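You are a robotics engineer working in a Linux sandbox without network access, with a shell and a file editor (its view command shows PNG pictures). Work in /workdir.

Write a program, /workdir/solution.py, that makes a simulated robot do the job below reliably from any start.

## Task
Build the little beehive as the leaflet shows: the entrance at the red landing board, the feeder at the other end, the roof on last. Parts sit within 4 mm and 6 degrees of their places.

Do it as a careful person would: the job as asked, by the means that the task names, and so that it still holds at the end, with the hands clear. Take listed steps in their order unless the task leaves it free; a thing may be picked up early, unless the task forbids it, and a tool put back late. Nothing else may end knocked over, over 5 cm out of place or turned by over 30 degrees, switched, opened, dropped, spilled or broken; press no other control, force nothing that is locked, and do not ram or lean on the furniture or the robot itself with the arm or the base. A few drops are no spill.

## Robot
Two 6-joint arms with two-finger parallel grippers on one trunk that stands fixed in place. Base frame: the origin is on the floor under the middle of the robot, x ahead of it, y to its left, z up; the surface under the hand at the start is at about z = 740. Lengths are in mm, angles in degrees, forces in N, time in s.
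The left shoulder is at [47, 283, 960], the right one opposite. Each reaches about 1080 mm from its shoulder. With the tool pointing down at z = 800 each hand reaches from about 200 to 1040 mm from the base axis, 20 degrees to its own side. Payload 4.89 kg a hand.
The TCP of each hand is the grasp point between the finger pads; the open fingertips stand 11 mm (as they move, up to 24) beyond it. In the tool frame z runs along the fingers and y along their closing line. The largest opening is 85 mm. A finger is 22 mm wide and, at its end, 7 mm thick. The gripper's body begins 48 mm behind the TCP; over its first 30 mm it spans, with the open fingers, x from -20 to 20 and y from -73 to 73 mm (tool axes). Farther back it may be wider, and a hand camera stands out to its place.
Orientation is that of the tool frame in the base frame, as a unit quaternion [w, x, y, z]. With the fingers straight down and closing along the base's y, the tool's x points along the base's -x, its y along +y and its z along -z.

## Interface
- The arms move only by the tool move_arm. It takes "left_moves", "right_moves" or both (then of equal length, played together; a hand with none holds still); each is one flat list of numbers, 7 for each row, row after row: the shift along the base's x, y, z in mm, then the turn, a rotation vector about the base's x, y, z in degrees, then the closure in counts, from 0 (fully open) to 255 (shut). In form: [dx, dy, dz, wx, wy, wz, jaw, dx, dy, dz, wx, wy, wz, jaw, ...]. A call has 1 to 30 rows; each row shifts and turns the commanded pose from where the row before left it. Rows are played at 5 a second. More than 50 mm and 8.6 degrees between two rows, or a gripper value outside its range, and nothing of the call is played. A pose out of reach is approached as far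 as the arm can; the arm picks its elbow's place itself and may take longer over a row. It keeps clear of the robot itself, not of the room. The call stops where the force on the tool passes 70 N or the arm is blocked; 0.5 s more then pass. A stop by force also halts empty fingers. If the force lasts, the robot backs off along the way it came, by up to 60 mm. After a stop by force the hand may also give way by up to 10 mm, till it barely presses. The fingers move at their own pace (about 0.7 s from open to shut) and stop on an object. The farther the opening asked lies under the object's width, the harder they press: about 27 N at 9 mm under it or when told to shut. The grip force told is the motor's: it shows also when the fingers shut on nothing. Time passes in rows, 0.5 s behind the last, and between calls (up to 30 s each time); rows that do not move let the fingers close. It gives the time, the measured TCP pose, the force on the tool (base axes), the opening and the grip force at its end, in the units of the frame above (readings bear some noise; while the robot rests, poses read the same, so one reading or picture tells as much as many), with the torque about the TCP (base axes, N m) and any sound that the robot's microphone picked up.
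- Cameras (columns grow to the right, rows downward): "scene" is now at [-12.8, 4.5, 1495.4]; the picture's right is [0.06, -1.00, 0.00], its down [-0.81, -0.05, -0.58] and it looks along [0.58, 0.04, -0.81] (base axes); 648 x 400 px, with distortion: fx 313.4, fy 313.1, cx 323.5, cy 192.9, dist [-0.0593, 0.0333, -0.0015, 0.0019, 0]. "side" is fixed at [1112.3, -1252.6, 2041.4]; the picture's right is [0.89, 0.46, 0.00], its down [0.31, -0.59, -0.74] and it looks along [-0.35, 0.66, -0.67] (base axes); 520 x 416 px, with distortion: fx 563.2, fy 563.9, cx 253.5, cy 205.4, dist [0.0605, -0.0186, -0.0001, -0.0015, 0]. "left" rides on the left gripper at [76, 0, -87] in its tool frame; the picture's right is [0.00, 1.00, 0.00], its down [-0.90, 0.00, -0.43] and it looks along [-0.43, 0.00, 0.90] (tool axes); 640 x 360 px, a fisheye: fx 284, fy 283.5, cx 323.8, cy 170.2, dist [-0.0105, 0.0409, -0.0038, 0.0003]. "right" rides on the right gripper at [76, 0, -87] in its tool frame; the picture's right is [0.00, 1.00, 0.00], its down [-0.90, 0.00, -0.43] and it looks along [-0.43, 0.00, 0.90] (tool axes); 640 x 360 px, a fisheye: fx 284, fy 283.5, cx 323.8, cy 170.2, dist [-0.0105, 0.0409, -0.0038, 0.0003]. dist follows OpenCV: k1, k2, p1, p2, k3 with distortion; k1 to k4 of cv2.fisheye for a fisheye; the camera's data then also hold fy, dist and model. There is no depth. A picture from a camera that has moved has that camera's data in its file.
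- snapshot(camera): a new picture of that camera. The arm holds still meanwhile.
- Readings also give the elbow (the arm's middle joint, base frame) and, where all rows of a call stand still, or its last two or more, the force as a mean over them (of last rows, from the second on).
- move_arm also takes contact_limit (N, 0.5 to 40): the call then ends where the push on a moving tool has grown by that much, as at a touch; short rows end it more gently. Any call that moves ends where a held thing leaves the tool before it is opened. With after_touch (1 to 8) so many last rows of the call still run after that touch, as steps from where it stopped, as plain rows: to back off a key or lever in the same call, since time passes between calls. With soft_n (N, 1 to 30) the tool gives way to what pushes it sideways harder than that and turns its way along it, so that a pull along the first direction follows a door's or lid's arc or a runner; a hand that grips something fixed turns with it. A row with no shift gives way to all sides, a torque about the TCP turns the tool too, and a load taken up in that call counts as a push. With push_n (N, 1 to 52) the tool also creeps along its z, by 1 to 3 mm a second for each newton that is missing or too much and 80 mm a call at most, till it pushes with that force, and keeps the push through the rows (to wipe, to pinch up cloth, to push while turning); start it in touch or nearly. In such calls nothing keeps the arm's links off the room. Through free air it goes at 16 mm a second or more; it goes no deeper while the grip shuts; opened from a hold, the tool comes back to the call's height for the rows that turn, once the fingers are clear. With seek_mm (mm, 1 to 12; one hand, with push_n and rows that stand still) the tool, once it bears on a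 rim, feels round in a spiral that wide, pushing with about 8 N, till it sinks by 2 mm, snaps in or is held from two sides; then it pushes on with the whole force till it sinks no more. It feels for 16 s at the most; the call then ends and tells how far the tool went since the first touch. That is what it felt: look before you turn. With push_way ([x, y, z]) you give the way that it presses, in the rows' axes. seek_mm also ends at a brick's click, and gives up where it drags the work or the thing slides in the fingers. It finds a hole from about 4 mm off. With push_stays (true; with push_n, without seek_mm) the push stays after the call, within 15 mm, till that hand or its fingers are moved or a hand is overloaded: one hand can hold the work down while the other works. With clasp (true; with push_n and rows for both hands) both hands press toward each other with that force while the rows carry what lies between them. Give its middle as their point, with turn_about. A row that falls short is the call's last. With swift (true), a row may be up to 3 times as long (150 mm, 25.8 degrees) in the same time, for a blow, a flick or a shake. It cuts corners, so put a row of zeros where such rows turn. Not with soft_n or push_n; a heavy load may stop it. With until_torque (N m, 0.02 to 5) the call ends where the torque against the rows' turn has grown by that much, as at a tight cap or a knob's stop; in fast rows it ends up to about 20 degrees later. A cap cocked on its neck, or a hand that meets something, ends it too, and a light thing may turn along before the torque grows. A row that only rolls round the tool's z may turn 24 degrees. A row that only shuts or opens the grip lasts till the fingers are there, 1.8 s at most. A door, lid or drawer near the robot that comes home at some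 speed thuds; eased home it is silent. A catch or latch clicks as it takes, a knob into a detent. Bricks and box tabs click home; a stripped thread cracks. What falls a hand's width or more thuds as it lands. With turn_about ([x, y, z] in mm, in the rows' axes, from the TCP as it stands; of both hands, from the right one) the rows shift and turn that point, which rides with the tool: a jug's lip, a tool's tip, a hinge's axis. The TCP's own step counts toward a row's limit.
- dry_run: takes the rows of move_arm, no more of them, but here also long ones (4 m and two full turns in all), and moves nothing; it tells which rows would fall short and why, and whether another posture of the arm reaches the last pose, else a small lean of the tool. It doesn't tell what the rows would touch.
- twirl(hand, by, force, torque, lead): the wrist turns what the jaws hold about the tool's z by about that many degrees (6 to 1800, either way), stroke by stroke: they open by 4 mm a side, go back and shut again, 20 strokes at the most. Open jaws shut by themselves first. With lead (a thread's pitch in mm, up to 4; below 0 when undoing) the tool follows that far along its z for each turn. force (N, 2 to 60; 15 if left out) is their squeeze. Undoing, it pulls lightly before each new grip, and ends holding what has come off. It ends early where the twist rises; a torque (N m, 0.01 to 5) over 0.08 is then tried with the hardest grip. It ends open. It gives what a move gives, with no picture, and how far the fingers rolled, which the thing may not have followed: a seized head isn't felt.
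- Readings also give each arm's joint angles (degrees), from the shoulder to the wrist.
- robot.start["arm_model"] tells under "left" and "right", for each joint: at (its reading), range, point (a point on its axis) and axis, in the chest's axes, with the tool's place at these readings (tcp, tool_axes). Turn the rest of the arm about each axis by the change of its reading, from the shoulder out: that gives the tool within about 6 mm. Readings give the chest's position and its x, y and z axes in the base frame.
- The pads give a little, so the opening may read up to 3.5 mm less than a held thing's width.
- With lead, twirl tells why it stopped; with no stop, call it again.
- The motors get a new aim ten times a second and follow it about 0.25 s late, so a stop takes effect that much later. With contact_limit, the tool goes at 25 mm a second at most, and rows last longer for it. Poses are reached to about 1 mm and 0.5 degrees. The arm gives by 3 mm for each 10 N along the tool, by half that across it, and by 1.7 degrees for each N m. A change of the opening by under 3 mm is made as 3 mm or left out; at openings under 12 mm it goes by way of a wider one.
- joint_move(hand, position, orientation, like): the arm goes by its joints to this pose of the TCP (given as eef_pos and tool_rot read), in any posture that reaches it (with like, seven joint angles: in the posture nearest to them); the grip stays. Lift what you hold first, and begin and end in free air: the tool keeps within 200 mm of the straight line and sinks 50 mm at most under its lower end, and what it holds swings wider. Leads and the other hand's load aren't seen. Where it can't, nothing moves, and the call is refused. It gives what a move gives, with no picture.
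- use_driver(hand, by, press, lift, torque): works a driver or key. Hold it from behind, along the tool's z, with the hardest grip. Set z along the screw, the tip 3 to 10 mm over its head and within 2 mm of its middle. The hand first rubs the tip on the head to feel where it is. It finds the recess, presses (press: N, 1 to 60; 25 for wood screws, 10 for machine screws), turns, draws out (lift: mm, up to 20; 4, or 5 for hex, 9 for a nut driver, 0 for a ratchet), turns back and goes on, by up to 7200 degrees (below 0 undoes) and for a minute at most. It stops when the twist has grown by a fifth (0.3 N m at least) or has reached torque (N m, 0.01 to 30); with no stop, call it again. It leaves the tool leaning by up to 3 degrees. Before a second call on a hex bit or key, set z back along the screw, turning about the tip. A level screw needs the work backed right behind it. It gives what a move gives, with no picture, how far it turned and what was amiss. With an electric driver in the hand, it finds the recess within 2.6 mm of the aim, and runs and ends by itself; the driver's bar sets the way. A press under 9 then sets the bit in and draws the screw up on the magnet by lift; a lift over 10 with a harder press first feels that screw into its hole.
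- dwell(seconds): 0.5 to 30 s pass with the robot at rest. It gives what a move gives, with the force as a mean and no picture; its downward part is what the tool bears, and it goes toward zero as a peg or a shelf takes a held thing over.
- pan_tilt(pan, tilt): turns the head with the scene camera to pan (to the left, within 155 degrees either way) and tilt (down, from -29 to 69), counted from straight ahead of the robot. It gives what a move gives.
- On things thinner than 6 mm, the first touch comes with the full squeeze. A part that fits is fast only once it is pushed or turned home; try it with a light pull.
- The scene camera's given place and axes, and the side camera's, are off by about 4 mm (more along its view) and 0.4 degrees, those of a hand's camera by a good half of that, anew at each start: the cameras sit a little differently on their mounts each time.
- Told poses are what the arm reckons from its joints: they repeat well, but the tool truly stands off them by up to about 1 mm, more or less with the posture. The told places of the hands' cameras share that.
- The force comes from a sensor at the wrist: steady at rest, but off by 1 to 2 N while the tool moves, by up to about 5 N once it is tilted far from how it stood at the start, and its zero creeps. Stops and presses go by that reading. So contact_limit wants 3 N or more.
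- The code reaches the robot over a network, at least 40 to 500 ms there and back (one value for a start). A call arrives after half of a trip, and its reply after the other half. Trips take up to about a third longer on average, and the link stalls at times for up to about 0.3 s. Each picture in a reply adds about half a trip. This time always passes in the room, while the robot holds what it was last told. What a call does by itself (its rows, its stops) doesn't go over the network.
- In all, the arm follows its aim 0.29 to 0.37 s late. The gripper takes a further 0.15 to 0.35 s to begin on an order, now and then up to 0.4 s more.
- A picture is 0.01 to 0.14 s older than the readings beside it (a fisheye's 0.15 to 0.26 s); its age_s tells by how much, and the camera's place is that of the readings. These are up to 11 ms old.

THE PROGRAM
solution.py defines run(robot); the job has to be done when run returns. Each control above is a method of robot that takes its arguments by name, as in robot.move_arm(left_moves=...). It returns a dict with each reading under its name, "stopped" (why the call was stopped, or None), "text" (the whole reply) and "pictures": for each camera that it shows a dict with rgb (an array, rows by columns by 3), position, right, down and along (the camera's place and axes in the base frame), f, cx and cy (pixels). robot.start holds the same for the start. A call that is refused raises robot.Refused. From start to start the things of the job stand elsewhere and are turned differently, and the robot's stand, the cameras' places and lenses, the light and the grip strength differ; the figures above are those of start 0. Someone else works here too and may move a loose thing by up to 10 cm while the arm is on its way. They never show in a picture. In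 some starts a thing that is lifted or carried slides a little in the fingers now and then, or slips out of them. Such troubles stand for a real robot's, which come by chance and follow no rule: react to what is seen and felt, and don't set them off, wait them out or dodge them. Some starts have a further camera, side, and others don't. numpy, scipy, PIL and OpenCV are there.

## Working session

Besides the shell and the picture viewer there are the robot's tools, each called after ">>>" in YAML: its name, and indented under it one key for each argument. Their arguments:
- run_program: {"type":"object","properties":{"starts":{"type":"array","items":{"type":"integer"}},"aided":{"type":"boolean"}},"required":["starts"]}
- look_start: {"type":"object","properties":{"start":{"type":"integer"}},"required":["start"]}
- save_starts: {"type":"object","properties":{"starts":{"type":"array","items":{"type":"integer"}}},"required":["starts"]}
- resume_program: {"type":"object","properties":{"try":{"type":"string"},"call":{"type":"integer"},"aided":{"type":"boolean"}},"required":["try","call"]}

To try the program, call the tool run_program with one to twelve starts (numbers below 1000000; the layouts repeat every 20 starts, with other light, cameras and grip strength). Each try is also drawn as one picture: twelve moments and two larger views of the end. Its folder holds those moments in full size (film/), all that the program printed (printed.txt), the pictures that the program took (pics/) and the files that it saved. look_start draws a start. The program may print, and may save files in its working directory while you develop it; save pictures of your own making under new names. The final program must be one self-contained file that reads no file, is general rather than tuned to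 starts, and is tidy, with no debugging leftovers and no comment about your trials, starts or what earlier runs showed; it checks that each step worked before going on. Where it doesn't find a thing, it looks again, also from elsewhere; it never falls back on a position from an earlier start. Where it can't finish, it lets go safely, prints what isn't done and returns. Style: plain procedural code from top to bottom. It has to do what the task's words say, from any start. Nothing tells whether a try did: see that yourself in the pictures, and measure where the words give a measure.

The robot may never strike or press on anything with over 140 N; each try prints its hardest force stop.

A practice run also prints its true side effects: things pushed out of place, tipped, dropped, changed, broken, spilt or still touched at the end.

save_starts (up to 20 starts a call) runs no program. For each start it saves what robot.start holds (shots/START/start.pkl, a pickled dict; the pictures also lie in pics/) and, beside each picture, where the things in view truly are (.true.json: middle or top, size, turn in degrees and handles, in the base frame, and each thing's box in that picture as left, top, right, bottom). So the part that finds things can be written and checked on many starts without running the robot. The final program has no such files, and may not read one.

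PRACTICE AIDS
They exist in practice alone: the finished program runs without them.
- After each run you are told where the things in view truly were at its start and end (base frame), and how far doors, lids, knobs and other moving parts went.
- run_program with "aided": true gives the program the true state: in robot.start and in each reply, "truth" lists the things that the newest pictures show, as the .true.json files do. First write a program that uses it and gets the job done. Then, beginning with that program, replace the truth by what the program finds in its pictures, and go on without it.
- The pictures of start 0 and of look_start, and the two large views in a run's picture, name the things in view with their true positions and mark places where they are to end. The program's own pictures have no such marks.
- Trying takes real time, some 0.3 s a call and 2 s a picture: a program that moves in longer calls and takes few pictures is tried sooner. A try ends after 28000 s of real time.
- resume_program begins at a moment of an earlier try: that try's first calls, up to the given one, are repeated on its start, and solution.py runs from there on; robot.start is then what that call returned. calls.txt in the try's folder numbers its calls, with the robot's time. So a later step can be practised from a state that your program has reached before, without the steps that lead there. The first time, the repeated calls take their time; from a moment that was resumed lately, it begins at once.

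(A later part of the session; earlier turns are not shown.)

```bash
cd /workdir && cat src/00_head.py src/10_geometry.py src/20_models.py src/30_camera.py
```

```text
"""Builds the little beehive of the leaflet.

The robot surveys the bench with its hand cameras, calibrates them on the floor board and
then fits the parts in the leaflet's order. Each part is found by its colour and outline,
measured again in the fingers, lowered under a force limit and checked in a picture.
Poses are 4 x 4 matrices in the base frame; lengths are in mm, angles in degrees.
"""
from itertools import product

import cv2
import numpy as np
from scipy.spatial.transform import Rotation, Slerp


# ---------------------------------------------------------------- geometry

def vec(*values):
    return np.array(values, float)


def unit(v):
    return v / np.linalg.norm(v)


def shift(x=0.0, y=0.0, z=0.0):
    pose = np.eye(4)
    pose[:3, 3] = x, y, z
    return pose


def turn(x=0.0, y=0.0, z=0.0):
    """The pose that turns by this rotation vector, in degrees."""
    pose = np.eye(4)
    pose[:3, :3] = cv2.Rodrigues(np.radians(vec(x, y, z)))[0]
    return pose


def inv(pose):
    return np.linalg.inv(pose)


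def apply(pose, points):
    return np.asarray(points, float) @ pose[:3, :3].T + pose[:3, 3]


def nudge(step):
    """The pose of a small step: three shifts in mm, three turns in degrees."""
    return shift(*step[:3]) @ turn(*step[3:])


def step_of(pose):
    return np.r_[pose[:3, 3], Rotation.from_matrix(pose[:3, :3]).as_rotvec(degrees=True)]


def distance(pose, other):
    return np.linalg.norm(pose[:3, 3] - other[:3, 3])


def yaw_of(pose):
    return np.degrees(np.arctan2(pose[1, 0], pose[0, 0]))


def lean_of(pose):
    return np.degrees(np.arccos(np.clip(pose[2, 2], -1, 1)))


def upright(pose):
    return shift(*pose[:3, 3]) @ turn(z=yaw_of(pose))


def wrap(angle):
    return (angle + 180) % 360 - 180


def box(x0, x1, y0, y1, z0, z1):
    return [sorted((x0, x1)), sorted((y0, y1)), sorted((z0, z1))]


def slab(width, depth, z0, z1, x=0.0, y=0.0):
    return box(x - width / 2, x + width / 2, y - depth / 2, y + depth / 2, z0, z1)


def depth_outside(boxes, points):
    """How far each point lies from the nearest box; below 0 inside one."""
    gap = np.maximum(boxes[:, :, 0] - points[:, None], points[:, None] - boxes[:, :, 1])
    return (np.linalg.norm(np.maximum(gap, 0), axis=2) + np.minimum(gap.max(2), 0)).min(1)


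def first_hit(boxes, starts, rays):
    """How far each ray goes until it enters a box; infinite if it meets none."""
    rays = np.where(np.abs(rays) < 1e-9, 1e-9, rays)[..., None, :]
    near = (boxes[:, :, 0] + 0.1 - starts[..., None, :]) / rays
    far = (boxes[:, :, 1] - 0.1 - starts[..., None, :]) / rays
    enter = np.maximum(np.minimum(near, far).max(-1), 0)
    return np.where(enter < np.maximum(near, far).min(-1), enter, np.inf).min(-1)


def separation(pose, boxes, other_pose, other_boxes, sweep):
    """The least gap between two sets of boxes while the first moves by the sweep; below 0 if they overlap."""
    own, other = pose[:3, :3].T, other_pose[:3, :3].T
    axes = np.vstack([own, other, np.cross(np.vstack([own, sweep])[:, None], np.vstack([own, other])).reshape(-1, 3)])
    length = np.linalg.norm(axes, axis=1)
    axes = (axes[length > 0.02] / length[length > 0.02, None]).T
    middles = (apply(pose, boxes.mean(2)) + sweep / 2) @ axes
    radii = np.ptp(boxes, axis=2) @ np.abs(own @ axes) / 2 + np.abs(sweep @ axes) / 2
    other_middles = apply(other_pose, other_boxes.mean(2)) @ axes
    other_radii = np.ptp(other_boxes, axis=2) @ np.abs(other @ axes) / 2
    return (np.abs(middles[:, None] - other_middles) - radii[:, None] - other_radii).max(2).min()


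def line(a, b, spacing=2.5):
    """Rows of point and direction along a straight edge."""
    a, b = vec(*a), vec(*b)
    length = np.linalg.norm(b - a)
    count = int(np.clip(round(length / spacing), 1, 8 + length / 8))
    along = (np.arange(count) + 0.5) / count
    if length > 6:
        along = (1 + along * (length - 2)) / length
    return np.c_[a + along[:, None] * (b - a), np.tile((b - a) / length, (count, 1))]


def outline(width, depth, z, x=0.0, y=0.0, spacing=2.5):
    corners = [(x + i * width / 2, y + j * depth / 2, z) for i, j in ((1, 1), (-1, 1), (-1, -1), (1, -1))]
    return np.vstack([line(corners[i - 1], corners[i], spacing) for i in range(4)])


def circle(radius, z, x=0.0, y=0.0):
    a = np.linspace(0, 2 * np.pi, int(8 + 2 * radius), endpoint=False)
    return np.c_[x + radius * np.cos(a), y + radius * np.sin(a), z + 0 * a, -np.sin(a), np.cos(a), 0 * a]


def box_edges(boxes):
    """Samples of the convex edges of a union of boxes."""
    found = []
    for limits in boxes:
        for axis in range(3):
            a, b = (axis + 1) % 3, (axis + 2) % 3
            for i, j in ((0, 0), (0, 1), (1, 0), (1, 1)):
                ends = limits.T.copy()
                ends[:, a], ends[:, b] = limits[a, i], limits[b, j]
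                edge = line(*ends)
                filled = 0
                for da, db in ((1, 1), (1, -1), (-1, 1), (-1, -1)):
                    probe = edge[:, :3].copy()
                    probe[:, a] += 0.2 * da
                    probe[:, b] += 0.2 * db
                    filled = filled + (depth_outside(boxes, probe) <= 0)
                found.append(edge[filled == 1])
    return np.vstack(found)


def disc(radius, z0, z1):
    """Boxes that together come close to an upright cylinder."""
    return [slab(2 * radius * a, 2 * radius * b, z0, z1) for a, b in ((0.97, 0.45), (0.77, 0.77), (0.45, 0.97))]


def shape(boxes, marks=(), plain=()):
    """A model: boxes with their edges, further edges (marks), and boxes without edges (plain)."""
    edges = [box_edges(np.array(boxes, float))] if len(boxes) else []
    return {"boxes": np.array(list(boxes) + list(plain), float), "edges": np.vstack([np.zeros((0, 6))] + edges + list(marks))}


# ---------------------------------------------------------------- the kit and the hand
# The hive's frame lies on the floor board, midway between the mortises, x toward the entrance.
# Each part's frame lies at the middle of its foot, x along its length and z up.

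FLOOR_HEIGHT = 24.0
HALF_LENGTH, HALF_WIDTH = 118.0, 67.0  # from the hive's middle to a post's
WALL_HEIGHT = 110.0
NOTCHES = (-90.0, -54.0, -18.0, 18.0, 54.0, 90.0)
NOTCH_DEPTH = 9.5
CORNERS = ((1, 1), (-1, 1), (-1, -1), (1, -1))
MORTISES = [outline(14.6, 14.6, 0, i * HALF_LENGTH, j * HALF_WIDTH, 1.5) for i, j in CORNERS]

RAILS = [box(s * 20, s * 32, -15, -11, 0, 32) for s in (-1, 1)] + [box(s * 26, s * 32, -11, -5, 0, 32) for s in (-1, 1)]
FRAME_BARS = [slab(144, 16, 83, 92), slab(102, 12, 0, 6)] + [slab(7, 15, 6, 83, s * 47.5) for s in (-1, 1)]
CORK_RIMS = [circle(18.9, 21.2), circle(18.9, 8.8), circle(13, 0)]
END_WALL_RACK, SIDE_WALL_RACK = ([slab(length, 46, -8, 0)] + [slab(16, 8, 0, 24, i * peg, j * 10) for i, j in CORNERS]
                                 for length, peg in ((140, 46), (278, 97)))
POST_SLOTS = (-33.0, -91.0, -149.0, -207.0)  # from the slide's holder

MODELS = {
    "floor": shape([], MORTISES + [outline(305.5, 174, 0, 14.75), outline(26.5, 169, 0, 153.1)],
                   [slab(305.5, 174, -FLOOR_HEIGHT, 0, 14.75)]),
    "landing board": shape([slab(26.5, 169, -1, 0)]),
    "post": shape([box(-8, 14, -8, 14, 0, 110), box(-14, -8, 5.5, 14, 0, 110), box(5.5, 14, -14, -8, 0, 110),
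                   box(-14, -5.5, -14, -5.5, 0, 110)], plain=[slab(14, 14, -16, 0), slab(7, 7, 110, 119)]),
    "post's ends": shape([slab(14, 14, -16, 0)], [circle(4, 119)], [slab(28, 28, 0, 110)]),
    "side wall": shape([slab(219, 10, 0, WALL_HEIGHT - NOTCH_DEPTH)]
                       + [slab(18.3, 10, 0, WALL_HEIGHT, x) for x in (-72, -36, 0, 36, 72)]
                       + [box(s * 98.8, s * 109.5, -5, 5, 0, WALL_HEIGHT) for s in (-1, 1)]),
    "plain wall": shape([slab(117, 10, 0, WALL_HEIGHT)]),
    "entrance wall": shape([slab(117, 10, 11, WALL_HEIGHT)]
                           + [box(s * 17, s * 58.5, -5, 5, 0, 11) for s in (-1, 1)] + RAILS),
    "rails": shape(RAILS, plain=[slab(117, 10, 0, WALL_HEIGHT)]),
    "notch": shape([], [line(a, b) for y in (-5, 5) for a, b in (((-17, y, 0), (-17, y, 11)), ((-17, y, 11), (17, y, 11)),
                                                               ((17, y, 11), (17, y, 0)))], [slab(117, 10, 11, WALL_HEIGHT)]),
    "slide": shape([slab(50, 4.5, 0, 46), box(-7, 7, -19.5, -2, 26.5, 46)]),
    "feeder": shape([slab(102, 3, 0, 94, 0, s * 10.5) for s in (-1, 1)] + [slab(3, 24, 0, 94, s * 49.5) for s in (-1, 1)]
                    + [slab(102, 24, 0, 3)] + [box(s * 51, s * 72, -8, 8, 85, 94) for s in (-1, 1)]),
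    "frame": shape(FRAME_BARS[:1], plain=FRAME_BARS[1:] + [slab(89, 2, 6, 83)]),
    "lying frame": shape(FRAME_BARS),
    "crown board": shape([slab(264, 162, 0, 8)] + [slab(264, 8, 8, 24, 0, s * 77) for s in (-1, 1)]
                         + [slab(8, 162, 8, 24, s * 128) for s in (-1, 1)]
                         + [slab(14, 146, 8, 24, s * 52) for s in (-1, 1)], [circle(15.2, 8)]),
    "cork": shape([], CORK_RIMS[:2], disc(18, 9, 21) + disc(14, 0, 9)),
    "lying cork": shape([], CORK_RIMS, disc(18, 9, 21) + disc(14, 0, 9)),
    "roof": shape([slab(281.5, 179.5, 30.5, 36.5), slab(120, 20, 36.5, 58.5)]
                  + [slab(281.5, 7, 0, 30.5, 0, s * 86.25) for s in (-1, 1)]
                  + [slab(7, 165.5, 0, 30.5, s * 137.25) for s in (-1, 1)], [outline(267.5, 165.5, 30.5)]),
    "post rack": shape([box(s * 3, s * 11, -24, 24, 0, 20) for s in (-1, 1)],
                       [outline(14.6, 14.6, 0, x, 0, 1.5) for x in POST_SLOTS] + [outline(261, 48, 0, -102.5)],
                       [slab(261, 48, -18, 0, -102.5)]),
    "rack": shape([]),
    "leaflet": shape([slab(421, 2, 0, 297)]),
    "leaflet's foot": shape([], [line((-210, -1, 0), (210, -1, 0))], [slab(421, 2, 0, 30)]),
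    "shoulder": shape([], plain=[box(-200, 60, -60, 60, -60, 250)]),
    "joint": shape([], plain=disc(55, -55, 55)),
    "table": shape([], plain=[slab(3000, 3000, -40, 0)]),
}

# For each kind of part: how many there are, its colour, the heights of its foot over the table in its rack
# or standing free, and the rack's boxes around it.
KINDS = {
    "post": (4, "wood", (18,), []),
    "plain wall": (1, "yellow", (8,), END_WALL_RACK),
    "entrance wall": (1, "yellow", (8,), END_WALL_RACK),
    "side wall": (2, "blue", (8,), SIDE_WALL_RACK),
    "frame": (5, "wood", (14,), [slab(10, 108, -14, 91, s * 67) for s in (-1, 1)]),
    "feeder": (1, "green", (12, 0), []),
    "crown board": (1, "wood", (0,), []),
    "roof": (1, "grey and blue", (0,), []),
    "cork": (1, "wood", (0,), []),
    "slide": (1, "red", (18,), []),
}

HAND_BODY = ([box(-20, 20, -40, 40, -95, -54), box(-57, -30, -20, 20, -114, -70)] + disc(40, -200, -82)
             + disc(55, -300, -190))
HAND_CAMERA = [box(58, 94, -16, 16, -106, -72), box(30, 70, -12, 12, -114, -94)]


def tip_reach(opening):
    """How far the fingertips stand beyond the TCP at this opening."""
    swing = 5.8 + opening / 2
    return -32.6 + np.sqrt(57.0 ** 2 - (swing - 12.0) ** 2)


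def finger_boxes(opening):
    half, tip = opening / 2, tip_reach(opening)
    boxes = []
    for s in (-1, 1):
        boxes += [box(-11, 11, s * half, s * (half + 7.5), tip - 37.5, tip),
                  box(-11, 11, s * half, s * (half + 14), tip - 50, tip - 6.5),
                  box(-14, 14, s * half, s * (half + 32), tip - 55, tip - 36)]
        for part in np.linspace(0, 0.75, 4):
            inner = max(half * (1 - part - 0.25), min(half, 8))
            outer = (half + 32) + (part + 0.25) * (max(half + 32, 66) - half - 32)
            low = tip - 52
            boxes.append(box(-20, 20, s * inner, s * outer, low + (-75 - low) * (part + 0.25), low + (-75 - low) * part))
    return boxes


def hand_boxes(opening):
    return np.array(finger_boxes(opening) + HAND_BODY + HAND_CAMERA, float)


# ---------------------------------------------------------------- cameras

CAMERA_ON_TOOL = shift(75.7, 0, -87) @ turn(z=90) @ turn(x=-25.5)
MOUNT = {"left": np.eye(4), "right": np.eye(4), "scene": np.eye(4)}  # corrections of the told camera poses
GAINS = {"left": np.ones(3), "right": np.ones(3), "scene": np.ones(3)}  # corrections of the cameras' colour casts


def make_view(camera, picture, tcp=None, opening=85.0):
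    """A picture made ready for measuring. A hand camera is placed by its tool, whose position is tcp."""
    axes = np.array([picture["right"], picture["down"], picture["along"]], float).T
    told, tool = shift(*picture["position"]), None
    told[:3, :3] = Rotation.from_matrix(axes).as_matrix()
    if tcp is not None:
        tool = told @ inv(CAMERA_ON_TOOL)
        tool[:3, 3] = tcp
        told = tool @ CAMERA_ON_TOOL
    rgb = cv2.GaussianBlur(picture["rgb"].astype(np.float32) / 255, (0, 0), 0.7)
    return {"camera": camera, "told": told, "tool": tool, "opening": opening, "rgb": rgb,
            "lab": cv2.cvtColor(rgb, cv2.COLOR_RGB2Lab) * np.float32([1, 1.3, 1.3]),
            "focal": vec(picture["f"], picture.get("fy", picture["f"])),
            "centre": vec(picture["cx"], picture["cy"]),
            "dist": vec(*picture["dist"]), "fisheye": picture["model"] == "fisheye"}


def eye_of(view):
    return view["told"] @ MOUNT[view["camera"]]


def to_pixels(view, points):
    """The pixels of points given in the camera's own frame."""
    k = view["dist"]
    if view["fisheye"]:
        radius = np.hypot(points[..., 0], points[..., 1]) + 1e-9
        angle = np.arctan2(radius, points[..., 2])
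        a2 = np.minimum(angle, 1.5) ** 2
        flat = points[..., :2] * (angle * (1 + a2 * (k[0] + a2 * (k[1] + a2 * (k[2] + a2 * k[3])))) / radius)[..., None]
    else:
        x, y = (points[..., i] / np.maximum(points[..., 2], 1.0) for i in (0, 1))
        r2 = np.minimum(x * x + y * y, 3.0)
        radial = 1 + r2 * (k[0] + r2 * (k[1] + r2 * k[4]))
        flat = np.stack([x * radial + 2 * k[2] * x * y + k[3] * (r2 + 2 * x * x),
                         y * radial + 2 * k[3] * x * y + k[2] * (r2 + 2 * y * y)], -1)
    return flat * view["focal"] + view["centre"]


def project(view, points):
    return to_pixels(view, apply(inv(eye_of(view)), points))


def in_picture(view, pixels, margin=4):
    size = vec(*view["rgb"].shape[1::-1])
    inside = ((pixels > margin) & (pixels < size - 1 - margin)).all(-1)
    if view["fisheye"]:
        inside &= np.linalg.norm(pixels - view["centre"], axis=-1) < 1.06 * view["focal"][0]
    return inside


def sample(image, pixels):
    maps = pixels.astype(np.float32)
    return cv2.remap(image, maps[..., 0], maps[..., 1], cv2.INTER_LINEAR)
```

```bash
cd /workdir && cat src/60_motion.py src/70_plan.py
```

```text
# ---------------------------------------------------------------- moving the arms

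HANDS = ("left", "right")
DOWN = turn(y=180)  # fingers down, the camera toward the robot
WIDEST = 85.3
STATE = {}  # the robot, its last reading, the openings last asked for, the hive and the hand at work
THINGS = []  # all that is known to be on the bench or in a hand


def call(name, **arguments):
    """Uses a control of the robot. Gives the reason if it was stopped or refused."""
    try:
        STATE["reading"] = getattr(STATE["robot"], name)(**arguments)
    except STATE["robot"].Refused as refusal:
        return str(refusal) or "refused"
    return STATE["reading"]["stopped"]


def tool_pose(hand):
    w, x, y, z = STATE["reading"][hand + "_tool_rot"]
    pose = shift(*STATE["reading"][hand + "_eef_pos"])
    pose[:3, :3] = Rotation.from_quat([x, y, z, w]).as_matrix()
    return pose


def felt(hand):
    return vec(*STATE["reading"][hand + "_wrist_force"])


def grip_width(hand):
    return STATE["reading"][hand + "_grip_width"]


def arm_posture(hand, joints):
    """The tool's pose, and the joints' points and axes, at these joint angles."""
    model, chest = STATE["robot"].start["arm_model"][hand], STATE["chest"]
    pose, points, axes = chest, [], []
    for angle, at, point, axis in zip(joints, model["at"], np.array(model["point"]), np.array(model["axis"])):
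        points.append(apply(pose, point))
        axes.append(pose[:3, :3] @ axis)
        pose = pose @ shift(*point) @ turn(*(axis * (angle - at))) @ shift(*-point)
    tool = shift(*model["tcp"])
    tool[:3, :3] = Rotation.from_matrix(np.transpose(model["tool_axes"])).as_matrix()
    return pose @ tool, np.array(points), np.array(axes)


def joints_for(hand, goal):
    """The joint angles that give this tool pose in the arm's usual posture, or None."""
    model = STATE["robot"].start["arm_model"][hand]
    joints = vec(*model["at"])
    for _ in range(25):
        tool, points, axes = arm_posture(hand, joints)
        miss = np.r_[goal[:3, 3] - tool[:3, 3], 300 * (goal[:3, 2] - tool[:3, 2])]
        if np.linalg.norm(miss) < 0.3:
            about = axes[-1] @ np.cross(tool[:3, 0], goal[:3, 0])
            joints[-1] = wrap(joints[-1] + np.degrees(np.arctan2(about, tool[:3, 0] @ goal[:3, 0])))
            return joints
        slopes = np.c_[np.cross(axes, tool[:3, 3] - points), 300 * np.cross(axes, tool[:3, 2])][:-1]
        step = np.degrees(np.linalg.solve(slopes @ slopes.T + 25 * np.eye(len(slopes)), slopes @ miss))
        joints[:-1] += step / max(1, np.abs(step).max() / 20)
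    return None


def can_reach(hand, goal, obstacles=()):
    """True if the arm's joints allow this tool pose, and the obstacles leave its forearm and wrist room there."""
    joints = joints_for(hand, goal)
    if joints is None:
        return False
    low, high = np.transpose(STATE["robot"].start["arm_model"][hand]["range"])
    low[-2], high[-2] = 15, 165  # a straight wrist would flip over
    elbow, *wrist = arm_posture(hand, joints)[1][-4:-1]
    links = [(elbow, wrist[0] - elbow), (wrist[0], wrist[1] - wrist[0])]
    return ((((joints > low + 1.5) & (joints < high - 1.5)) | (low == high)).all()
            and all(clearance(shift(*start), MODELS["joint"]["boxes"], obstacles, way) > 0 for start, way in links))


def route(hand, start, goal, step=40.0):
    """Poses along a straight line, eased at both ends. Large turns go the way that the wrist's range allows."""
    way, spin = goal[:3, 3] - start[:3, 3], step_of(goal @ inv(start))[3:]
    parts = np.linspace(0, 1, 41)
    turns = [turn(*(spin * part)) @ start for part in parts]
    first, last = (joints_for(hand, pose) if np.linalg.norm(spin) > 10 else None for pose in (start, goal))
    if first is not None and last is not None:
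        turns = [arm_posture(hand, first + (last - first) * part)[0] for part in parts]
    turns = Rotation.from_matrix([pose[:3, :3] for pose in [start] + turns[1:-1] + [goal]])
    angle = np.degrees((turns[1:] * turns[:-1].inv()).magnitude()).max() * (len(parts) - 1)
    count = int(np.ceil(max(np.linalg.norm(way) / step, angle / 7.5, 1e-6)))
    pace = np.r_[0.5, np.ones(count), 0.4] if count > 1 else np.ones(1)
    along = np.minimum(np.cumsum(pace) / pace.sum(), 1)
    poses = [shift(*(start[:3, 3] + way * part)) for part in along]
    for pose, axes in zip(poses, Slerp(parts, turns)(along).as_matrix()):
        pose[:3, :3] = axes
    return poses


def rows_through(hand, poses):
    """The argument of move_arm or dry_run that takes the tool from where it is through these poses."""
    jaw = np.clip(round(255 * (1 - STATE["opening"][hand] / WIDEST)), 0, 255)
    rows = [np.r_[after[:3, 3] - before[:3, 3], step_of(after @ inv(before))[3:], jaw]
            for before, after in zip([tool_pose(hand)] + poses, poses)]
    return {hand + "_moves": np.ravel(rows).tolist()}


def play(hand, poses, opening=None, **options):
    """Moves the tool through these poses, one for each row. Gives the reason if it didn't get there."""
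    if opening is not None:
        STATE["opening"][hand] = opening
    for first in range(0, len(poses), 30):
        stretch = poses[first:first + 30]
        stopped = call("move_arm", **rows_through(hand, stretch), **options)
        if stopped or distance(tool_pose(hand), stretch[-1]) > 4:
            return stopped or "fell short"
    return None


def move(hand, goals, step=40.0, rest=0, opening=None, **options):
    """Moves straight from goal to goal, then rests for so many rows."""
    poses = [tool_pose(hand)]
    for goal in goals:
        if np.abs(step_of(inv(poses[-1]) @ goal)).max() > 0.01:
            poses += route(hand, poses[-1], goal, step)
    return play(hand, poses[1:] + poses[-1:] * rest, opening, **options)


def set_jaws(hand, opening):
    move(hand, [], rest=4, opening=opening)


def held_by(hand):
    return next((thing for thing in THINGS if thing["hand"] == hand), None)


def clearance(pose, boxes, things, sweep=(0, 0, 0), enough=30.0):
    """The least gap between boxes at a pose, moving by the sweep, and the things that stand on the bench."""
    sweep, least = vec(*sweep), enough
    radius = np.linalg.norm(np.abs(boxes).max((0, 2))) + np.linalg.norm(sweep) / 2
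    for thing in things:
        others = thing["model"]["boxes"]
        if not thing["hand"] and depth_outside(others, apply(inv(thing["pose"]), [pose[:3, 3] + sweep / 2]))[0] < radius + least:
            least = min(least, separation(pose, boxes, thing["pose"], others, sweep))
    return least


def room_around(hand, pose, sweep=(0, 0, 0)):
    """The least gap between the bench's things and the hand with its load."""
    gap, load = clearance(pose, hand_boxes(grip_width(hand)), THINGS, sweep), held_by(hand)
    return min(gap, clearance(pose @ load["pose"], load["model"]["boxes"], THINGS, sweep)) if load else gap


def at_height(pose, z):
    return shift(z=z - pose[2, 3]) @ pose


def cruising_height(hand, start, goal):
    """The height at which the hand and its load clear all that is known between these poses."""
    across = route(hand, start, goal, 25)
    for height in max(start[2, 3], goal[2, 3]) + np.arange(0, 300, 20):
        if all(room_around(hand, at_height(pose, height)) > 20 for pose in across):
            break
    return height


def shoulder_at(hand, pose):
    """The housing of the arm's shoulder with the tool at this pose, as a list of one or none."""
    joints = joints_for(hand, pose)
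    if joints is None:
        return []
    inner, outer = arm_posture(hand, joints)[1][:2]
    return [make_thing("shoulder", shift(*outer) @ turn(z=np.degrees(np.arctan2(*(outer - inner)[1::-1]))))]


def way_out(hand, pose):
    """The stops from this pose to one from which the hand's load can rise past the arm's own shoulder."""
    load, outer = held_by(hand), pose
    while load and clearance(outer @ load["pose"], load["model"]["boxes"], shoulder_at(hand, outer), (0, 0, 250)) < 30:
        outer = shift(20) @ outer
    if outer is pose:
        return [pose]
    height = cruising_height(hand, pose, outer)
    return [pose, at_height(pose, height), at_height(outer, height)]


def within_reach(hand, pose):
    """The pose, drawn toward the shoulder if the arm doesn't reach that far."""
    shoulder = apply(STATE["chest"], STATE["robot"].start["arm_model"][hand]["point"][0])
    inward = unit((shoulder - pose[:3, 3]) * vec(1, 1, 0))
    drawn = [shift(*(inward * way)) @ pose for way in range(0, 200, 20)]
    return next((nearer for nearer in drawn if can_reach(hand, nearer)), pose)


def travel(hand, goal, opening=None, rest=3):
    """Goes up, across and down to the goal, clear of all that is known."""
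    first, last = way_out(hand, tool_pose(hand)), way_out(hand, goal)[::-1]
    height = cruising_height(hand, first[-1], last[0])
    across = [within_reach(hand, at_height(pose, height)) for pose in (first[-1], last[0])]
    return move(hand, first + across + last, 45, rest, opening)


def with_room(pose, boxes):
    """The pose, raised as far as these boxes on it need to have room."""
    for up in range(0, 300, 15):
        if clearance(shift(z=up) @ pose, boxes, THINGS, (0, 0, 200)) > 4:
            break
    return shift(z=up) @ pose


def way_is_clear(hand, start, end):
    """Asks the robot whether the hand gets to the start and on to the end without meeting a limit or the robot itself."""
    poses, height = [tool_pose(hand)], max(start[2, 3], end[2, 3]) + 150
    for goal in (at_height(poses[0], height), at_height(start, height), start,
                 at_height(start, height), at_height(end, height), end):
        poses += route(hand, poses[-1], goal)[::-8][::-1]
    return "fall short" not in STATE["robot"].dry_run(**rows_through(hand, poses[1:]))["text"]


def look(hand):
    """A view from the camera of a hand at rest."""
    picture = STATE["robot"].snapshot(camera=hand)["pictures"][hand]
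    return make_view(hand, picture, STATE["reading"][hand + "_eef_pos"], grip_width(hand))


def begin(robot):
    start = robot.start
    chest = shift(*start["chest position"]) if "chest position" in start else shift(z=960)
    STATE.update(robot=robot, reading=start, chest=chest, working=None, opening={hand: WIDEST for hand in HANDS})
    THINGS.clear()
    for camera in MOUNT:
        MOUNT[camera], GAINS[camera] = np.eye(4), np.ones(3)


# ---------------------------------------------------------------- choosing the hand, the part and the grip

LUG_SEAT = WALL_HEIGHT - NOTCH_DEPTH
STEPS = ([("post", shift(i * HALF_LENGTH, j * HALF_WIDTH) @ turn(z=90 * k)) for k, (i, j) in enumerate(CORNERS)]
         + [("side wall", shift(y=s * HALF_WIDTH)) for s in (-1, 1)]
         + [("plain wall", shift(-HALF_LENGTH) @ turn(z=90)), ("entrance wall", shift(HALF_LENGTH) @ turn(z=90)),
            ("slide", shift(HALF_LENGTH + 7.5) @ turn(z=90)), ("feeder", shift(NOTCHES[0], 0, LUG_SEAT - 85) @ turn(z=90))]
         + [("frame", shift(NOTCHES[k], 0, LUG_SEAT - 83) @ turn(z=90)) for k in (5, 1, 2, 3, 4)]
         + [("crown board", shift(z=WALL_HEIGHT)), ("cork", shift(z=WALL_HEIGHT - 0.5)), ("roof", shift(z=WALL_HEIGHT - 6.5))])

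# For each kind: the height over its seat at which it begins to engage, and the turns that leave it the same.
FITS = {"post": (16, (0,)), "side wall": (110, (0, 180)), "plain wall": (110, (0, 180)), "entrance wall": (110, (0,)),
        "slide": (32, (0,)), "feeder": (NOTCH_DEPTH, (0, 180)), "frame": (NOTCH_DEPTH, (0, 180)),
        "crown board": (9, (0, 180)), "cork": (12.5, (0, 90, 180, 270)), "roof": (30, (0, 180))}
RELEASE = 4.5  # how much wider than a part the fingers open to let it go


def pads_at(point, yaw, tilt=0.0):
    return shift(*point) @ turn(z=yaw) @ turn(y=tilt) @ DOWN


def make_grip(pads, depth, width, play, drop=0.0, cost=0.0, slack=np.inf):
    """A hold on a part: the pads meet it over this depth round their pose, and come in with play on each side of its
    width. With drop, the part is let go that far over its seat, because the fingers have no room lower down. A part
    that slides in the fingers by more than the slack is taken anew. The hand comes from so far back."""
    pose = pads @ shift(z=depth / 2 - tip_reach(width))
    return {"pads": pads, "pose": pose, "approach": pose, "swing": [], "depth": depth, "width": width,
            "opening": width + 2 * play, "drop": drop, "cost": cost, "slack": slack, "back": max(45, depth + 17)}


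def grips_of(kind):
    """The holds with which a part of this kind can be fitted."""
    if kind == "post":
        return ([make_grip(pads_at((0, 0, WALL_HEIGHT - depth / 2), yaw), depth, 28, 7, cost=cost)
                 for depth, cost in ((40, 0), (28, 2)) for yaw in (0, 90, 180, 270)]
                + [make_grip(pads_at((0, 0, 92), yaw, tilt), 14, 28, 5, cost=8 + abs(tilt) / 30)
                   for yaw in (0, 90, 180, 270) for tilt in (-45, -30, 30, 45)])
    if kind == "slide":
        return [make_grip(pads_at((0, -16.5, 38.5), 90, -tilt), 15, 14, 3.5, cost=tilt / 20) for tilt in (11, 14, 17, 20)]
    if kind == "feeder":
        return [make_grip(pads_at((0, s * 10.5, 94 - depth / 2), yaw), depth, 3, 2.8, cost=cost)
                for depth, cost in ((32, 0), (24, 2)) for s in (-1, 1) for yaw in (0, 180)]
    if kind == "frame":
        return [make_grip(pads_at((0, 0, 92 - depth / 2), yaw), depth, 16, 3, drop, cost=drop)
                for depth, drop in ((18, 0), (10.5, 5.5)) for yaw in (0, 180)]
    if kind == "crown board":
        return [make_grip(pads_at((s * 52, 0, 17), yaw, tilt), 14 - abs(tilt) / 3, 14, 7, cost=abs(tilt) / 5)
                for s in (-1, 1) for yaw in (90, 270) for tilt in (0, -15, 15)]
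    if kind == "cork":
        return [make_grip(pads_at((0, 0, 17), yaw, tilt), 11, 38, 6, cost=abs(tilt) / 10)
                for yaw in range(0, 360, 30) for tilt in (0, 20)]
    if kind == "roof":
        return [make_grip(pads_at((0, 0, 49), yaw, tilt), 19 - abs(tilt) / 3, 20, 7, cost=abs(tilt) / 5)
                for yaw in (0, 180) for tilt in (0, -15, 15)]
    aside = 72 if kind == "side wall" else 40
    grips = [make_grip(pads_at((x, 0, WALL_HEIGHT - depth / 2), yaw), depth, 10, 6, cost=cost + abs(x) / 6, slack=depth - 14)
             for depth, cost in ((42, 0), (32, 2), (24, 4)) for yaw in (0, 180) for x in (0, -aside, aside)]
    return grips + slanted_grips(kind, grips)


def edge_grips():
    """Holds on the slide's side edges, from behind: for a slide that lies where its tab can't be gripped."""
    return [make_grip(pads_at((0, 0, height), yaw, side * lean), 13, 50, 3.5, drop, cost=lean / 30 + drop / 10)
            for height, drop in ((33, 3), (24, 9)) for yaw, side in ((90, 1), (270, -1))
            for lean in (0, 15, 30, 45, 57, 70)]


def slanted(grip, boxes, slant, side):
    """This hold on a wall that lies flat: the hand comes at a slant and reaches under the rim with one finger.
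    As it rises along the swing, the wall turns about its far rim into line with the fingers."""
    angle, width, rim = np.radians(slant), grip["width"], grip["pads"] @ shift(z=-grip["depth"] / 2)
    length = apply(inv(rim), corners_of(boxes))[:, 2].max()
    reach = (grip["depth"] - width * np.tan(angle)) * np.cos(angle)  # of the fingertips beyond the rim
    gap = (width + reach * np.sin(angle)) / np.cos(angle)
    approach = shift(y=-side * width / 2) @ turn(x=side * slant) @ shift(0, side * gap / 2, reach - tip_reach(gap))
    swing = [rim @ shift(0, side * (length * np.sin(a) + up), length * (1 - np.cos(a))) @ approach
             for a, up in ((0.35 * angle, 0), (0.7 * angle, 0), (angle, 0), (angle, 12))]
    return dict(grip, approach=rim @ approach, swing=swing, opening=gap + 7, cost=grip["cost"] + 6 + slant / 10)


def slanted_grips(kind, grips):
    return [slanted(grip, MODELS[kind]["boxes"], slant, side) for grip in grips for slant in (20, 35, 45, 55)
            for side in (-1, 1) if "wall" in kind and grip["depth"] == 32 and 20 <= grip["opening"] <= 22]


def piece_grips(boxes, axes):
    """Holds across each narrow one of the boxes, with the tool turned to these axes. Those that meet it with
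    little of the pads, or far from the whole's middle, cost more."""
    grips, middle = [], shift(*corners_of(boxes).mean(0))
    for low, high in np.sort(apply(inv(axes), boxes.transpose(0, 2, 1)), 1):
        places = low[0] - 3, low[0] + 8, (low[0] + high[0]) / 2, high[0] - 8, high[0] + 3
        for x, depth, play in product(places, (32, 24, 14, 8.5, 4), (5, 2) if high[1] - low[1] < 40 else ()):
            pads = axes @ shift(x, (low[1] + high[1]) / 2, low[2] + depth / 2)
            patch = min(x + 11, high[0]) - max(x - 11, low[0]), min(depth, high[2] - low[2])
            cost = (40 + distance(pads, middle)) / np.sqrt(np.prod(patch)) + 3 / play
            grips.append(make_grip(pads, depth, high[1] - low[1], play, cost=cost))
    return grips


def rough_grips(part):
    """Holds from above on a part that lies awkwardly, which leave room for the other hand to take it over."""
    def gap_to(pose, boxes, tool, opening):
        return separation(tool, hand_boxes(opening), pose, boxes, -60 * tool[:3, 2])

    kind, grips = part["kind"], []
    boxes = MODELS["post's ends" if kind == "post" else kind]["boxes"]
    for axes in Rotation.create_group("O").as_rotvec(degrees=True):
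        grips += piece_grips(boxes, turn(*axes))
    others = [other for other in grips_of(kind) if not other["swing"]]
    return [grip for grip in grips + slanted_grips(kind, grips)
            if lean_of(part["pose"] @ grip["approach"]) > 120 > lean_of(grip["pose"])
            and gap_to(np.eye(4), boxes, grip["approach"], grip["opening"]) > 1
            and gap_to(np.eye(4), boxes, grip["pose"], grip["width"] + 1) > 0
            and any(gap_to(grip["pose"], hand_boxes(grip["opening"]), other["pose"], other["opening"]) > 8
                    for other in others)]


def loose_parts(kind):
    return [thing for thing in THINGS if thing["kind"] == kind and not thing["hand"]]


def all_but(part):
    return [thing for thing in THINGS if thing is not part]


def unlike(kind):
    return [thing for thing in THINGS if thing["kind"] != kind]


def side_of(hand):
    return 1 if hand == "left" else -1


def other_than(hand):
    return "right" if hand == "left" else "left"


def free_hands():
    return [hand for hand in HANDS if not held_by(hand)]


def awkwardness(pose, opening, back, obstacles):
    """The cost of bringing the hand to this pose: infinite without room, else growing with narrowness and wrist turn."""
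    if lean_of(pose) < 105:
        return np.inf
    boxes, up = hand_boxes(opening), (0, 0, 200)
    gap = min(clearance(start, boxes, obstacles, sweep)
              for start, sweep in ((pose, -back * pose[:3, 2]), (pose, up), (pose @ shift(z=-back), up)))
    return 12 / (gap + 1) + np.linalg.norm(step_of(pose @ inv(DOWN))[3:]) / 180 if gap > 0.3 else np.inf


def crossing(hand, pose):
    """The cost of having the hand's wrist on the other arm's side."""
    return max(0, -side_of(hand) * apply(pose, (0, 0, -250))[1] / 150) ** 2


def ways(parts, grips, base, seats, obstacles, burden):
    """The ways to bring one of the parts to one of the seats on the base, the easiest first: hand, part, grip and seat,
    with the tool's first and last pose. The burden names the hands that may do it, each with a further cost.
    A part that is its own base is only to be lifted."""
    options = []
    for grip in grips:
        holding = grip["approach" if any(part is base for part in parts) else "pose"]
        ends = [shift(z=grip["drop"]) @ base["pose"] @ seat @ holding for seat in seats]
        end_costs = [awkwardness(end, grip["width"] + RELEASE, grip["back"], obstacles) for end in ends]
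        for part in parts:
            start = part["pose"] @ grip["approach"]
            cost = grip["cost"] + awkwardness(start, grip["opening"], grip["back"], all_but(part))
            for hand in burden:
                bother = burden[hand] + 10 * part.get("missed by", []).count(hand)
                options += [(cost + end_cost + bother + crossing(hand, start) + crossing(hand, end),
                             (hand, part, grip, seat), (start, end)) for seat, end, end_cost in zip(seats, ends, end_costs)]
    for cost, option, poses in sorted(options, key=lambda entry: entry[0]):
        if cost < np.inf and all(can_reach(option[0], shift(z=up) @ pose, obstacles) for pose in poses for up in (0, 150)):
            yield option, poses


def choose(parts, grips, base, seats, obstacles, burden=None):
    """The easiest of the ways that the robot finds clear, or None. Its hand becomes the working one."""
    burden = burden or {hand: hand != STATE["working"] for hand in free_hands()}
    return next((option for option, poses in ways(parts, grips, base, seats, obstacles, burden)
                 if take_over(option[0]) and way_is_clear(option[0], *poses)), None)
```

```bash
cd /workdir && cat src/75_survey.py src/55_identify.py
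```

```text
# ---------------------------------------------------------------- surveying the bench

def table_height():
    return STATE["hive"]["pose"][2, 3] - FLOOR_HEIGHT


def over_hive(x, y, z):
    return shift(*(STATE["hive"]["pose"][:3, 3] + vec(x, y, z)))


def park(hand):
    """Moves the hand aside, by its joints if the straight way fails. True if it got there."""
    goal = shift(430, side_of(hand) * 600, table_height() + 340) @ DOWN
    if travel(hand, goal, rest=0):
        call("joint_move", hand=hand, position=goal[:3, 3].tolist(), orientation=[0, 0, 1, 0],
             like=list(STATE["robot"].start["arm_model"][hand]["at"]))
    return distance(tool_pose(hand), goal) < 50


def take_over(hand):
    """Makes this hand the working one. False if the other can't move aside."""
    if STATE["working"] in (hand, None) or park(STATE["working"]):
        STATE["working"] = hand
    return STATE["working"] == hand


def looks_from(hand, poses):
    views = []
    for pose in poses if take_over(hand) else []:
        while room_around(hand, pose) < 15:
            pose = shift(z=20) @ pose
        if can_reach(hand, pose) and not travel(hand, pose, None if held_by(hand) else WIDEST):
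            views.append(look(hand))
    return views


def find_floor(views, area, model):
    """The floor board, with what stands on it, found by its red landing board."""
    found = []
    for _, pose in proposals(views, MODELS["landing board"], "red", [shift(z=FLOOR_HEIGHT)], area, 2)[0]:
        for yaw in (0, 180):
            hive = dict(make_thing("floor", pose @ turn(z=yaw) @ shift(-153.1)), model=model)
            found.append((fit(hive, views, (6, 6, 0.1, 0.01, 0.01, 3)).mean(), hive))
    support, hive = max(found, key=lambda entry: entry[0], default=(0, None))
    return hive if support > 0.2 else None


def first_sight():
    """Finds the floor board with the head's camera, turning the head if need be."""
    picture = STATE["robot"].start["pictures"]["scene"]
    for pan, tilt in ((0, 55), (25, 50), (-25, 50), (0, 40), (0, 68)):
        hive = find_floor([make_view("scene", picture)], ((150, 1000), (-600, 600), 740), MODELS["floor"])
        if hive:
            return hive
        call("pan_tilt", pan=pan, tilt=tilt)
        picture = STATE["robot"].snapshot(camera="scene")["pictures"]["scene"]
    return None


def bench_area():
    x, y = STATE["hive"]["pose"][:2, 3]
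    return (x - 260, x + 330), (y - 580, y + 580), table_height()


def survey_with(hand):
    """Views of the hand's half of the bench. Its camera is calibrated on the floor board."""
    hive, side = STATE["hive"], side_of(hand)
    for _ in range(3):
        views = looks_from(hand, [over_hive(x, side * y, 310) @ DOWN for x, y in ((-110, 340), (70, 340), (70, 100), (-110, 100))])
        close = looks_from(hand, [over_hive(0, 0, 170) @ turn(z=side * yaw) @ turn(y=tilt) @ DOWN
                                  for yaw, tilt in ((90, 0), (90, 25), (0, 20), (-90, 25), (-90, 0))])
        MOUNT[hand] = np.eye(4)
        fit(hive, views + close, (8, 8, 3, 0.01, 0.01, 1.5))
        calibrate(views + close, [hive])
        hive.update({"pose": upright(hive["pose"]), "measured by": hand})
        if all(fit(dict(hive), [view], (0.5, 0.5, 0.5, 0, 0, 0.2)).mean() > 0.3 for view in close):
            break
        hive.update(find_floor(close[-2:], bench_area(), hive["model"]) or {})
    balance_colours(views + close, hive)
    return views + close[1::2]


def survey():
    """Finds the leaflet, the parts and their racks."""
    for hand in HANDS:
        move(hand, [at_height(tool_pose(hand), max(tool_pose(hand)[2, 3], STATE["hive"]["pose"][2, 3] + 310))])
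        park(hand)
    views = survey_with("right") + survey_with("left")
    THINGS.append(make_thing("table", shift(z=table_height())))
    THINGS.extend(find_leaflet(views, bench_area(), THINGS))
    for kind, (count, *_) in KINDS.items():
        parts = find(kind, views, bench_area(), THINGS, count)
        THINGS.extend(parts + racks_of(parts, table_height()))
    THINGS.extend(find_post_rack(loose_parts("post"), views, THINGS))


def looks_around(hand, pose):
    """Close views of the pose's origin from four sides of its z axis."""
    return looks_from(hand, [pose @ turn(z=yaw) @ turn(y=-20) @ DOWN @ shift(z=-140) for yaw in (135, 45, -45, -135)])


def hand_near(point):
    """The free hand that best looks at this point."""
    return max(free_hands(), key=lambda hand: side_of(hand) * point[1] + 100 * (hand == STATE["working"]))


def area_around(point, radius):
    return (point[0] - radius, point[0] + radius), (point[1] - radius, point[1] + radius), table_height()


def confirmed(kind, guess, views):
    """Looks closely at what may be a part of this kind. True, and the part is known from then on, if it is one."""
    middle = middle_of(guess)
    THINGS.append(guess)
    views = looks_around(hand_near(middle), shift(*middle)) + nearest_views(views, middle, 1)
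    THINGS.pop()
    parts = [identify(kind, guess["pose"], views, THINGS, True)] + find(kind, views, area_around(middle, 50), THINGS, 1, True)
    part = max((identify(kind, part["pose"], views, THINGS, True) for part in parts), key=lambda part: part["match"])
    lowest = apply(part["pose"], corners_of(part["model"]["boxes"]))[:, 2].min()
    if part["kind"] != kind or part["match"] < 0.32 or lowest < table_height() - 4:
        return False
    THINGS.append(dict(part, strayed=True))
    return True


def search_for(kind, last_seen=None):
    """Looks for one more part of a kind, first near where it was last seen, then on each patch of the bench."""
    places = [over_hive(x, y, 0) for x, y in product((-70, 140), (0, -380, 380))]
    if last_seen is not None:
        places = sorted([last_seen] + places, key=lambda place: distance(place, last_seen))
    for x, y, _ in [place[:3, 3] for place in places]:
        above = shift(max(x, STATE["hive"]["pose"][0, 3] - 110), y, table_height() + 320)
        views = looks_from(hand_near((x, y)), [above @ turn(z=yaw) @ DOWN for yaw in (70, 0, -70)])
        if any(confirmed(kind, part, views) for part in find(kind, views, area_around((x, y), 200), THINGS, 3, True)):
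            return True
    return False


def best_fit(thing, poses, views, spread, pivot=np.eye(4)):
    """The support and the pose of the best among the fits that begin at these poses."""
    trials = [dict(thing, pose=pose) for pose in poses]
    supports = [fit(trial, views, spread, all_but(thing), pivot).mean() for trial in trials]
    return max(supports), trials[np.argmax(supports)]["pose"]


def adjust(base, views):
    """Corrects the pose of the hive or of a rack. False if the views show that it isn't about there."""
    support, pose = best_fit(base, [base["pose"]], views, (1.2, 1.2, 0.1, 0.01, 0.01, 0.3))
    far_support, far_pose = best_fit(base, [base["pose"]], views, (6, 6, 0.1, 0.01, 0.01, 2))
    if far_support > support + 0.08:
        support, pose = far_support, far_pose
    if support > 0.28:
        base["pose"] = pose
    return support > 0.28 or support == 0


def measure_hive(hand):
    """Each arm reckons its poses a little differently, so the hand measures the hive for itself."""
    hive = STATE["hive"]
    if hive["measured by"] == hand:
        return
    for height in max(hive["model"]["boxes"][:, 2].max() + 90, 170), 320, 320:
        views = looks_from(hand, [over_hive(0, 0, height) @ turn(z=yaw) @ DOWN for yaw in (90, -90)])
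        if adjust(hive, views):
            fit(hive, views, (0.5, 0.5, 0.7, 0.01, 0.01, 0.2), THINGS, search=False)
            break
        hive.update(find_floor(views, bench_area(), hive["model"]) or {})
    hive["measured by"] = hand


def centre_of(model):
    return (model["boxes"][:, :, 0].min(0) + model["boxes"][:, :, 1].max(0)) / 2


def middle_of(thing):
    return apply(thing["pose"], centre_of(thing["model"]))


def corners_of(boxes):
    return np.vstack([boxes[:, (0, 1, 2), (i, j, k)] for i in (0, 1) for j in (0, 1) for k in (0, 1)])


def lying(kind, attitude):
    """The pose in which a part with this attitude just touches the table, its middle over the origin."""
    corners = apply(attitude, corners_of(MODELS[kind]["boxes"]))
    x, y, _ = apply(attitude, centre_of(MODELS[kind]))
    return shift(-x, -y, -corners[:, 2].min()) @ attitude


def colour_share(thing, colour, views, others):
    """How much of what the views show of the thing's faces has its colour."""
    boxes, rng = thing["model"]["boxes"], np.random.default_rng(1)
    if thing["kind"] == "frame":  # only its top bar is sure to show no comb
        boxes = boxes[:1]
    chosen = rng.choice(boxes, 150, p=np.ptp(boxes, axis=2).prod(1) / np.ptp(boxes, axis=2).prod(1).sum())
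    inside = rng.uniform(chosen[:, :, 0], chosen[:, :, 1])
    total, count = 0.0, 5.0
    for view in views:
        points = apply(pose_in(view, thing), inside)
        pixels = project(view, points)[None]
        shown = sample(clear_mask(view), pixels)[0] > 0.9
        shown[shown] = ~hidden(view, points[shown], [t for t in others if t is not thing and t["kind"] != "table"])
        total, count = total + sample(colour_mask(view, colour), pixels)[0, shown].sum(), count + shown.sum()
    return total / count


def measure(thing, views, spread, others):
    """Fits a thing that stands still; the spread is in its place, height, lean and yaw. Gives its support."""
    place, height, lean, yaw = spread
    if thing["kind"] == "cork" and abs(thing["pose"][2, 2]) > 0.9:
        yaw = 0.01
    pivot = inv(thing["pose"]) @ shift(*middle_of(thing)) @ turn(z=yaw_of(thing["pose"]))
    support = fit(thing, views, (place, place, height, lean, lean, yaw), others, pivot)
    share = colour_share(thing, KINDS[thing["kind"]][1], views, others)
    thing["match"] = support.mean() * min(1.0, share / 0.6) * min(1.0, len(support) / 20)
    return support


def nearest_views(views, point, count):
    """The views that show this point from closest by."""
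    def remoteness(view):
        shown = sample(clear_mask(view), project(view, point)[None, None])[0, 0]
        return np.linalg.norm(eye_of(view)[:3, 3] - point) + 500 * (1 - shown)
    return sorted(views, key=remoteness)[:count]


def evidence_for(detail, pose, views, others):
    """How much more edge the views show of this detail of a part than chance would give."""
    return (fit(make_thing(detail, pose), views, (0.5, 0.5, 0.5, 0, 0, 0), others, search=False) - 0.27).sum()


def weakest_support(thing, views, others):
    """The support of the thing's edges along whichever of its three axes has the least."""
    totals, counts = np.zeros(3), np.full(3, 3.0)
    for seen in gather(views, thing, others, 4):
        totals += np.bincount(seen["axis"], pull(seen, np.zeros(len(seen["axis"])), 0.8)[1], 3)
        counts += np.bincount(seen["axis"], minlength=3)
    return (totals / counts).min()


def about_middle(rotation):
    """The pose that turns a post or a wall about its middle."""
    return shift(z=WALL_HEIGHT / 2) @ rotation @ shift(z=-WALL_HEIGHT / 2)


def end_wall_at(pose, views, others, fallen):
    """The end wall at this pose, told by the entrance's rails and notch, which also show its way round. The plain
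    wall looks the same upside down; if it has toppled, its foot is taken to be the rim that is nearer to its rack."""
    poses = [pose @ about_middle(turn(y=over)) @ turn(z=yaw) for over in ((0, 180) if fallen else (0,)) for yaw in (0, 180)]
    rails = [evidence_for("rails", pose, views, others) for pose in poses]
    notch = [evidence_for("notch", pose, views, others) if 45 < lean_of(pose) < 135 else 0 for pose in poses]
    if max(rails) > 25 or max(notch) > 0:
        return make_thing("entrance wall", poses[np.argmax(np.add(rails, notch))])
    racks = [other["pose"] @ shift(z=-20) for other in others if other.get("holds") == "plain wall"]
    return make_thing("plain wall", min(poses, key=lambda pose: sum(distance(pose, rack) for rack in racks) + pose[2, 3]))


def identify(kind, pose, views, others, fallen=False):
    """The part at about this pose, turned as the views show it: a post by its grooves and its ends, an end wall by
    its sides. A part that has fallen may lean any way."""
    spread = (2, 3, 5, 4) if fallen or kind == "slide" else (2, 1.5, 0.3, 3)
    kind, turns = "plain wall" if kind == "entrance wall" else kind, [turn()]
    if kind == "post":
        turns = [turn(z=yaw) for yaw in (0, 90, 180, 270)]
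    if kind == "plain wall" and fallen:
        turns = [about_middle(turn(y=angle)) for angle in (0, 90)]
    variants = [make_thing(kind, pose @ rotation) for rotation in turns]
    thing = max(variants, key=lambda variant: (measure(variant, views, spread, others) - 0.27).sum())
    if kind == "post" and fallen:  # a wooden rim looks much like a post, but its edges all run one way
        thing["match"] *= min(1.0, weakest_support(thing, views, others) / 0.15)
        thing["match"] *= min(1.0, colour_share(thing, "wood", views, others) / 0.85)
    if kind == "post" and lean_of(thing["pose"]) > 45:
        thing["pose"] = max(thing["pose"], thing["pose"] @ about_middle(turn(*(180 * unit(vec(1, 1, 0))))),
                            key=lambda pose: evidence_for("post's ends", pose, views, others))
    if kind == "plain wall":
        thing.update(end_wall_at(thing["pose"], views, others, fallen))
    return thing


def is_plausible(thing, others, fallen):
    """False if the thing would lie deep in another, or hang in the air. One that has fallen may have pushed loose
    things aside, but must not be mistaken for one of its own colour."""
    def tolerance(kind):
        is_pushed = fallen and kind in KINDS and KINDS[kind][1] != KINDS[thing["kind"]][1]
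        return np.inf if "rack" in kind else 12 if kind in ("leaflet", "table") else 9 if is_pushed else 4

    pose, boxes = thing["pose"], thing["model"]["boxes"]
    return (all(clearance(pose, boxes, [other]) > -tolerance(other["kind"]) for other in others)
            and clearance(pose, boxes, others) < 20)


def rests_of(kind, fallen):
    """The poses in which a part may stand or lie. After a fall it may lean any way, and lie on something."""
    rests = [shift(z=height) for height in KINDS[kind][2]]
    if kind == "slide":
        rests += [lying(kind, turn(x=tilt)) for tilt in (56.6, 38, 20)]
    if fallen:
        for along in (0,) if kind in ("post", "cork") else range(-90, 91, 15):
            for across in np.linspace(0, 180, 1 + round(12 * np.cos(np.radians(along)))):
                rest = lying(kind, turn(y=along) @ turn(x=across))
                is_level = np.abs(rest[2, :3]).max() > 0.92
                rests += [shift(z=height) @ rest for height in range(0, 170 if is_level else 40, 16)]
    return rests


def find(kind, views, area, others, count=1, fallen=False):
    """Up to so many parts of a kind in the area that are none of the other things."""
    sought, guesses, found = "plain wall" if kind == "entrance wall" else kind, [], []
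    model, depth = model_of(sought, fallen), 300 if fallen else 30
    for best in proposals(views, model, KINDS[kind][1], rests_of(sought, fallen), area, count + 6, depth):
        guesses += [(score, pose) for score, pose in best if is_plausible(make_thing(sought, pose), others, fallen)][:count + 1]
    candidates = [identify(sought, pose, nearest_views(views, apply(pose, centre_of(MODELS[kind])), 5), others, fallen)
                  for _, pose in sorted(guesses, key=lambda guess: -guess[0])[:60]]
    for thing in sorted(candidates, key=lambda thing: -thing["match"]):
        if (thing["kind"] == kind or fallen) and thing["match"] > 0.25 and is_plausible(thing, list(others) + found, fallen):
            found.append(thing)
    return found[:count]


def find_leaflet(views, area, others):
    """The leaflet, which leans back from the robot, as a list of one or none."""
    found, feet = [], proposals(views, MODELS["leaflet's foot"], "white", [shift(z=3) @ turn(x=-30)], area, 5)[0]
    for (_, pose), aside in product(feet, (-44, -22, 0, 22, 44)):
        facing = upright(pose) @ turn(z=180 * (pose[:2, 1] @ pose[:2, 3] < 0))
        leaflet = make_thing("leaflet", facing @ shift(aside) @ turn(x=-30))
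        support = fit(leaflet, views, (6, 3, 2, 1, 0.1, 1), others).mean()
        found.append(dict(leaflet, match=support * colour_share(leaflet, "white", views, others)))
    return [leaflet for leaflet in sorted(found, key=lambda leaflet: -leaflet["match"])[:1] if leaflet["match"] > 0.15]


def racks_of(parts, table):
    """The racks, as boxes around the parts that stand in them."""
    return [dict(make_thing("rack", upright(part["pose"])), model=shape([], plain=KINDS[part["kind"]][3]), holds=part["kind"])
            for part in parts if KINDS[part["kind"]][3] and abs(part["pose"][2, 3] - table - KINDS[part["kind"]][2][0]) < 4]


def find_post_rack(posts, views, others):
    """The rack of the posts, with the slide's holder at one end, as a list of one or none."""
    racks = [make_thing("post rack", upright(post["pose"]) @ shift(-x)) for post in posts[:1] for x in POST_SLOTS]
    for rack in racks:
        rack["match"] = fit(rack, nearest_views(views, rack["pose"][:3, 3], 5), (1, 1, 0.5, 0.01, 0.01, 1), others).mean()
    return sorted(racks, key=lambda rack: -rack["match"])[:1]
```

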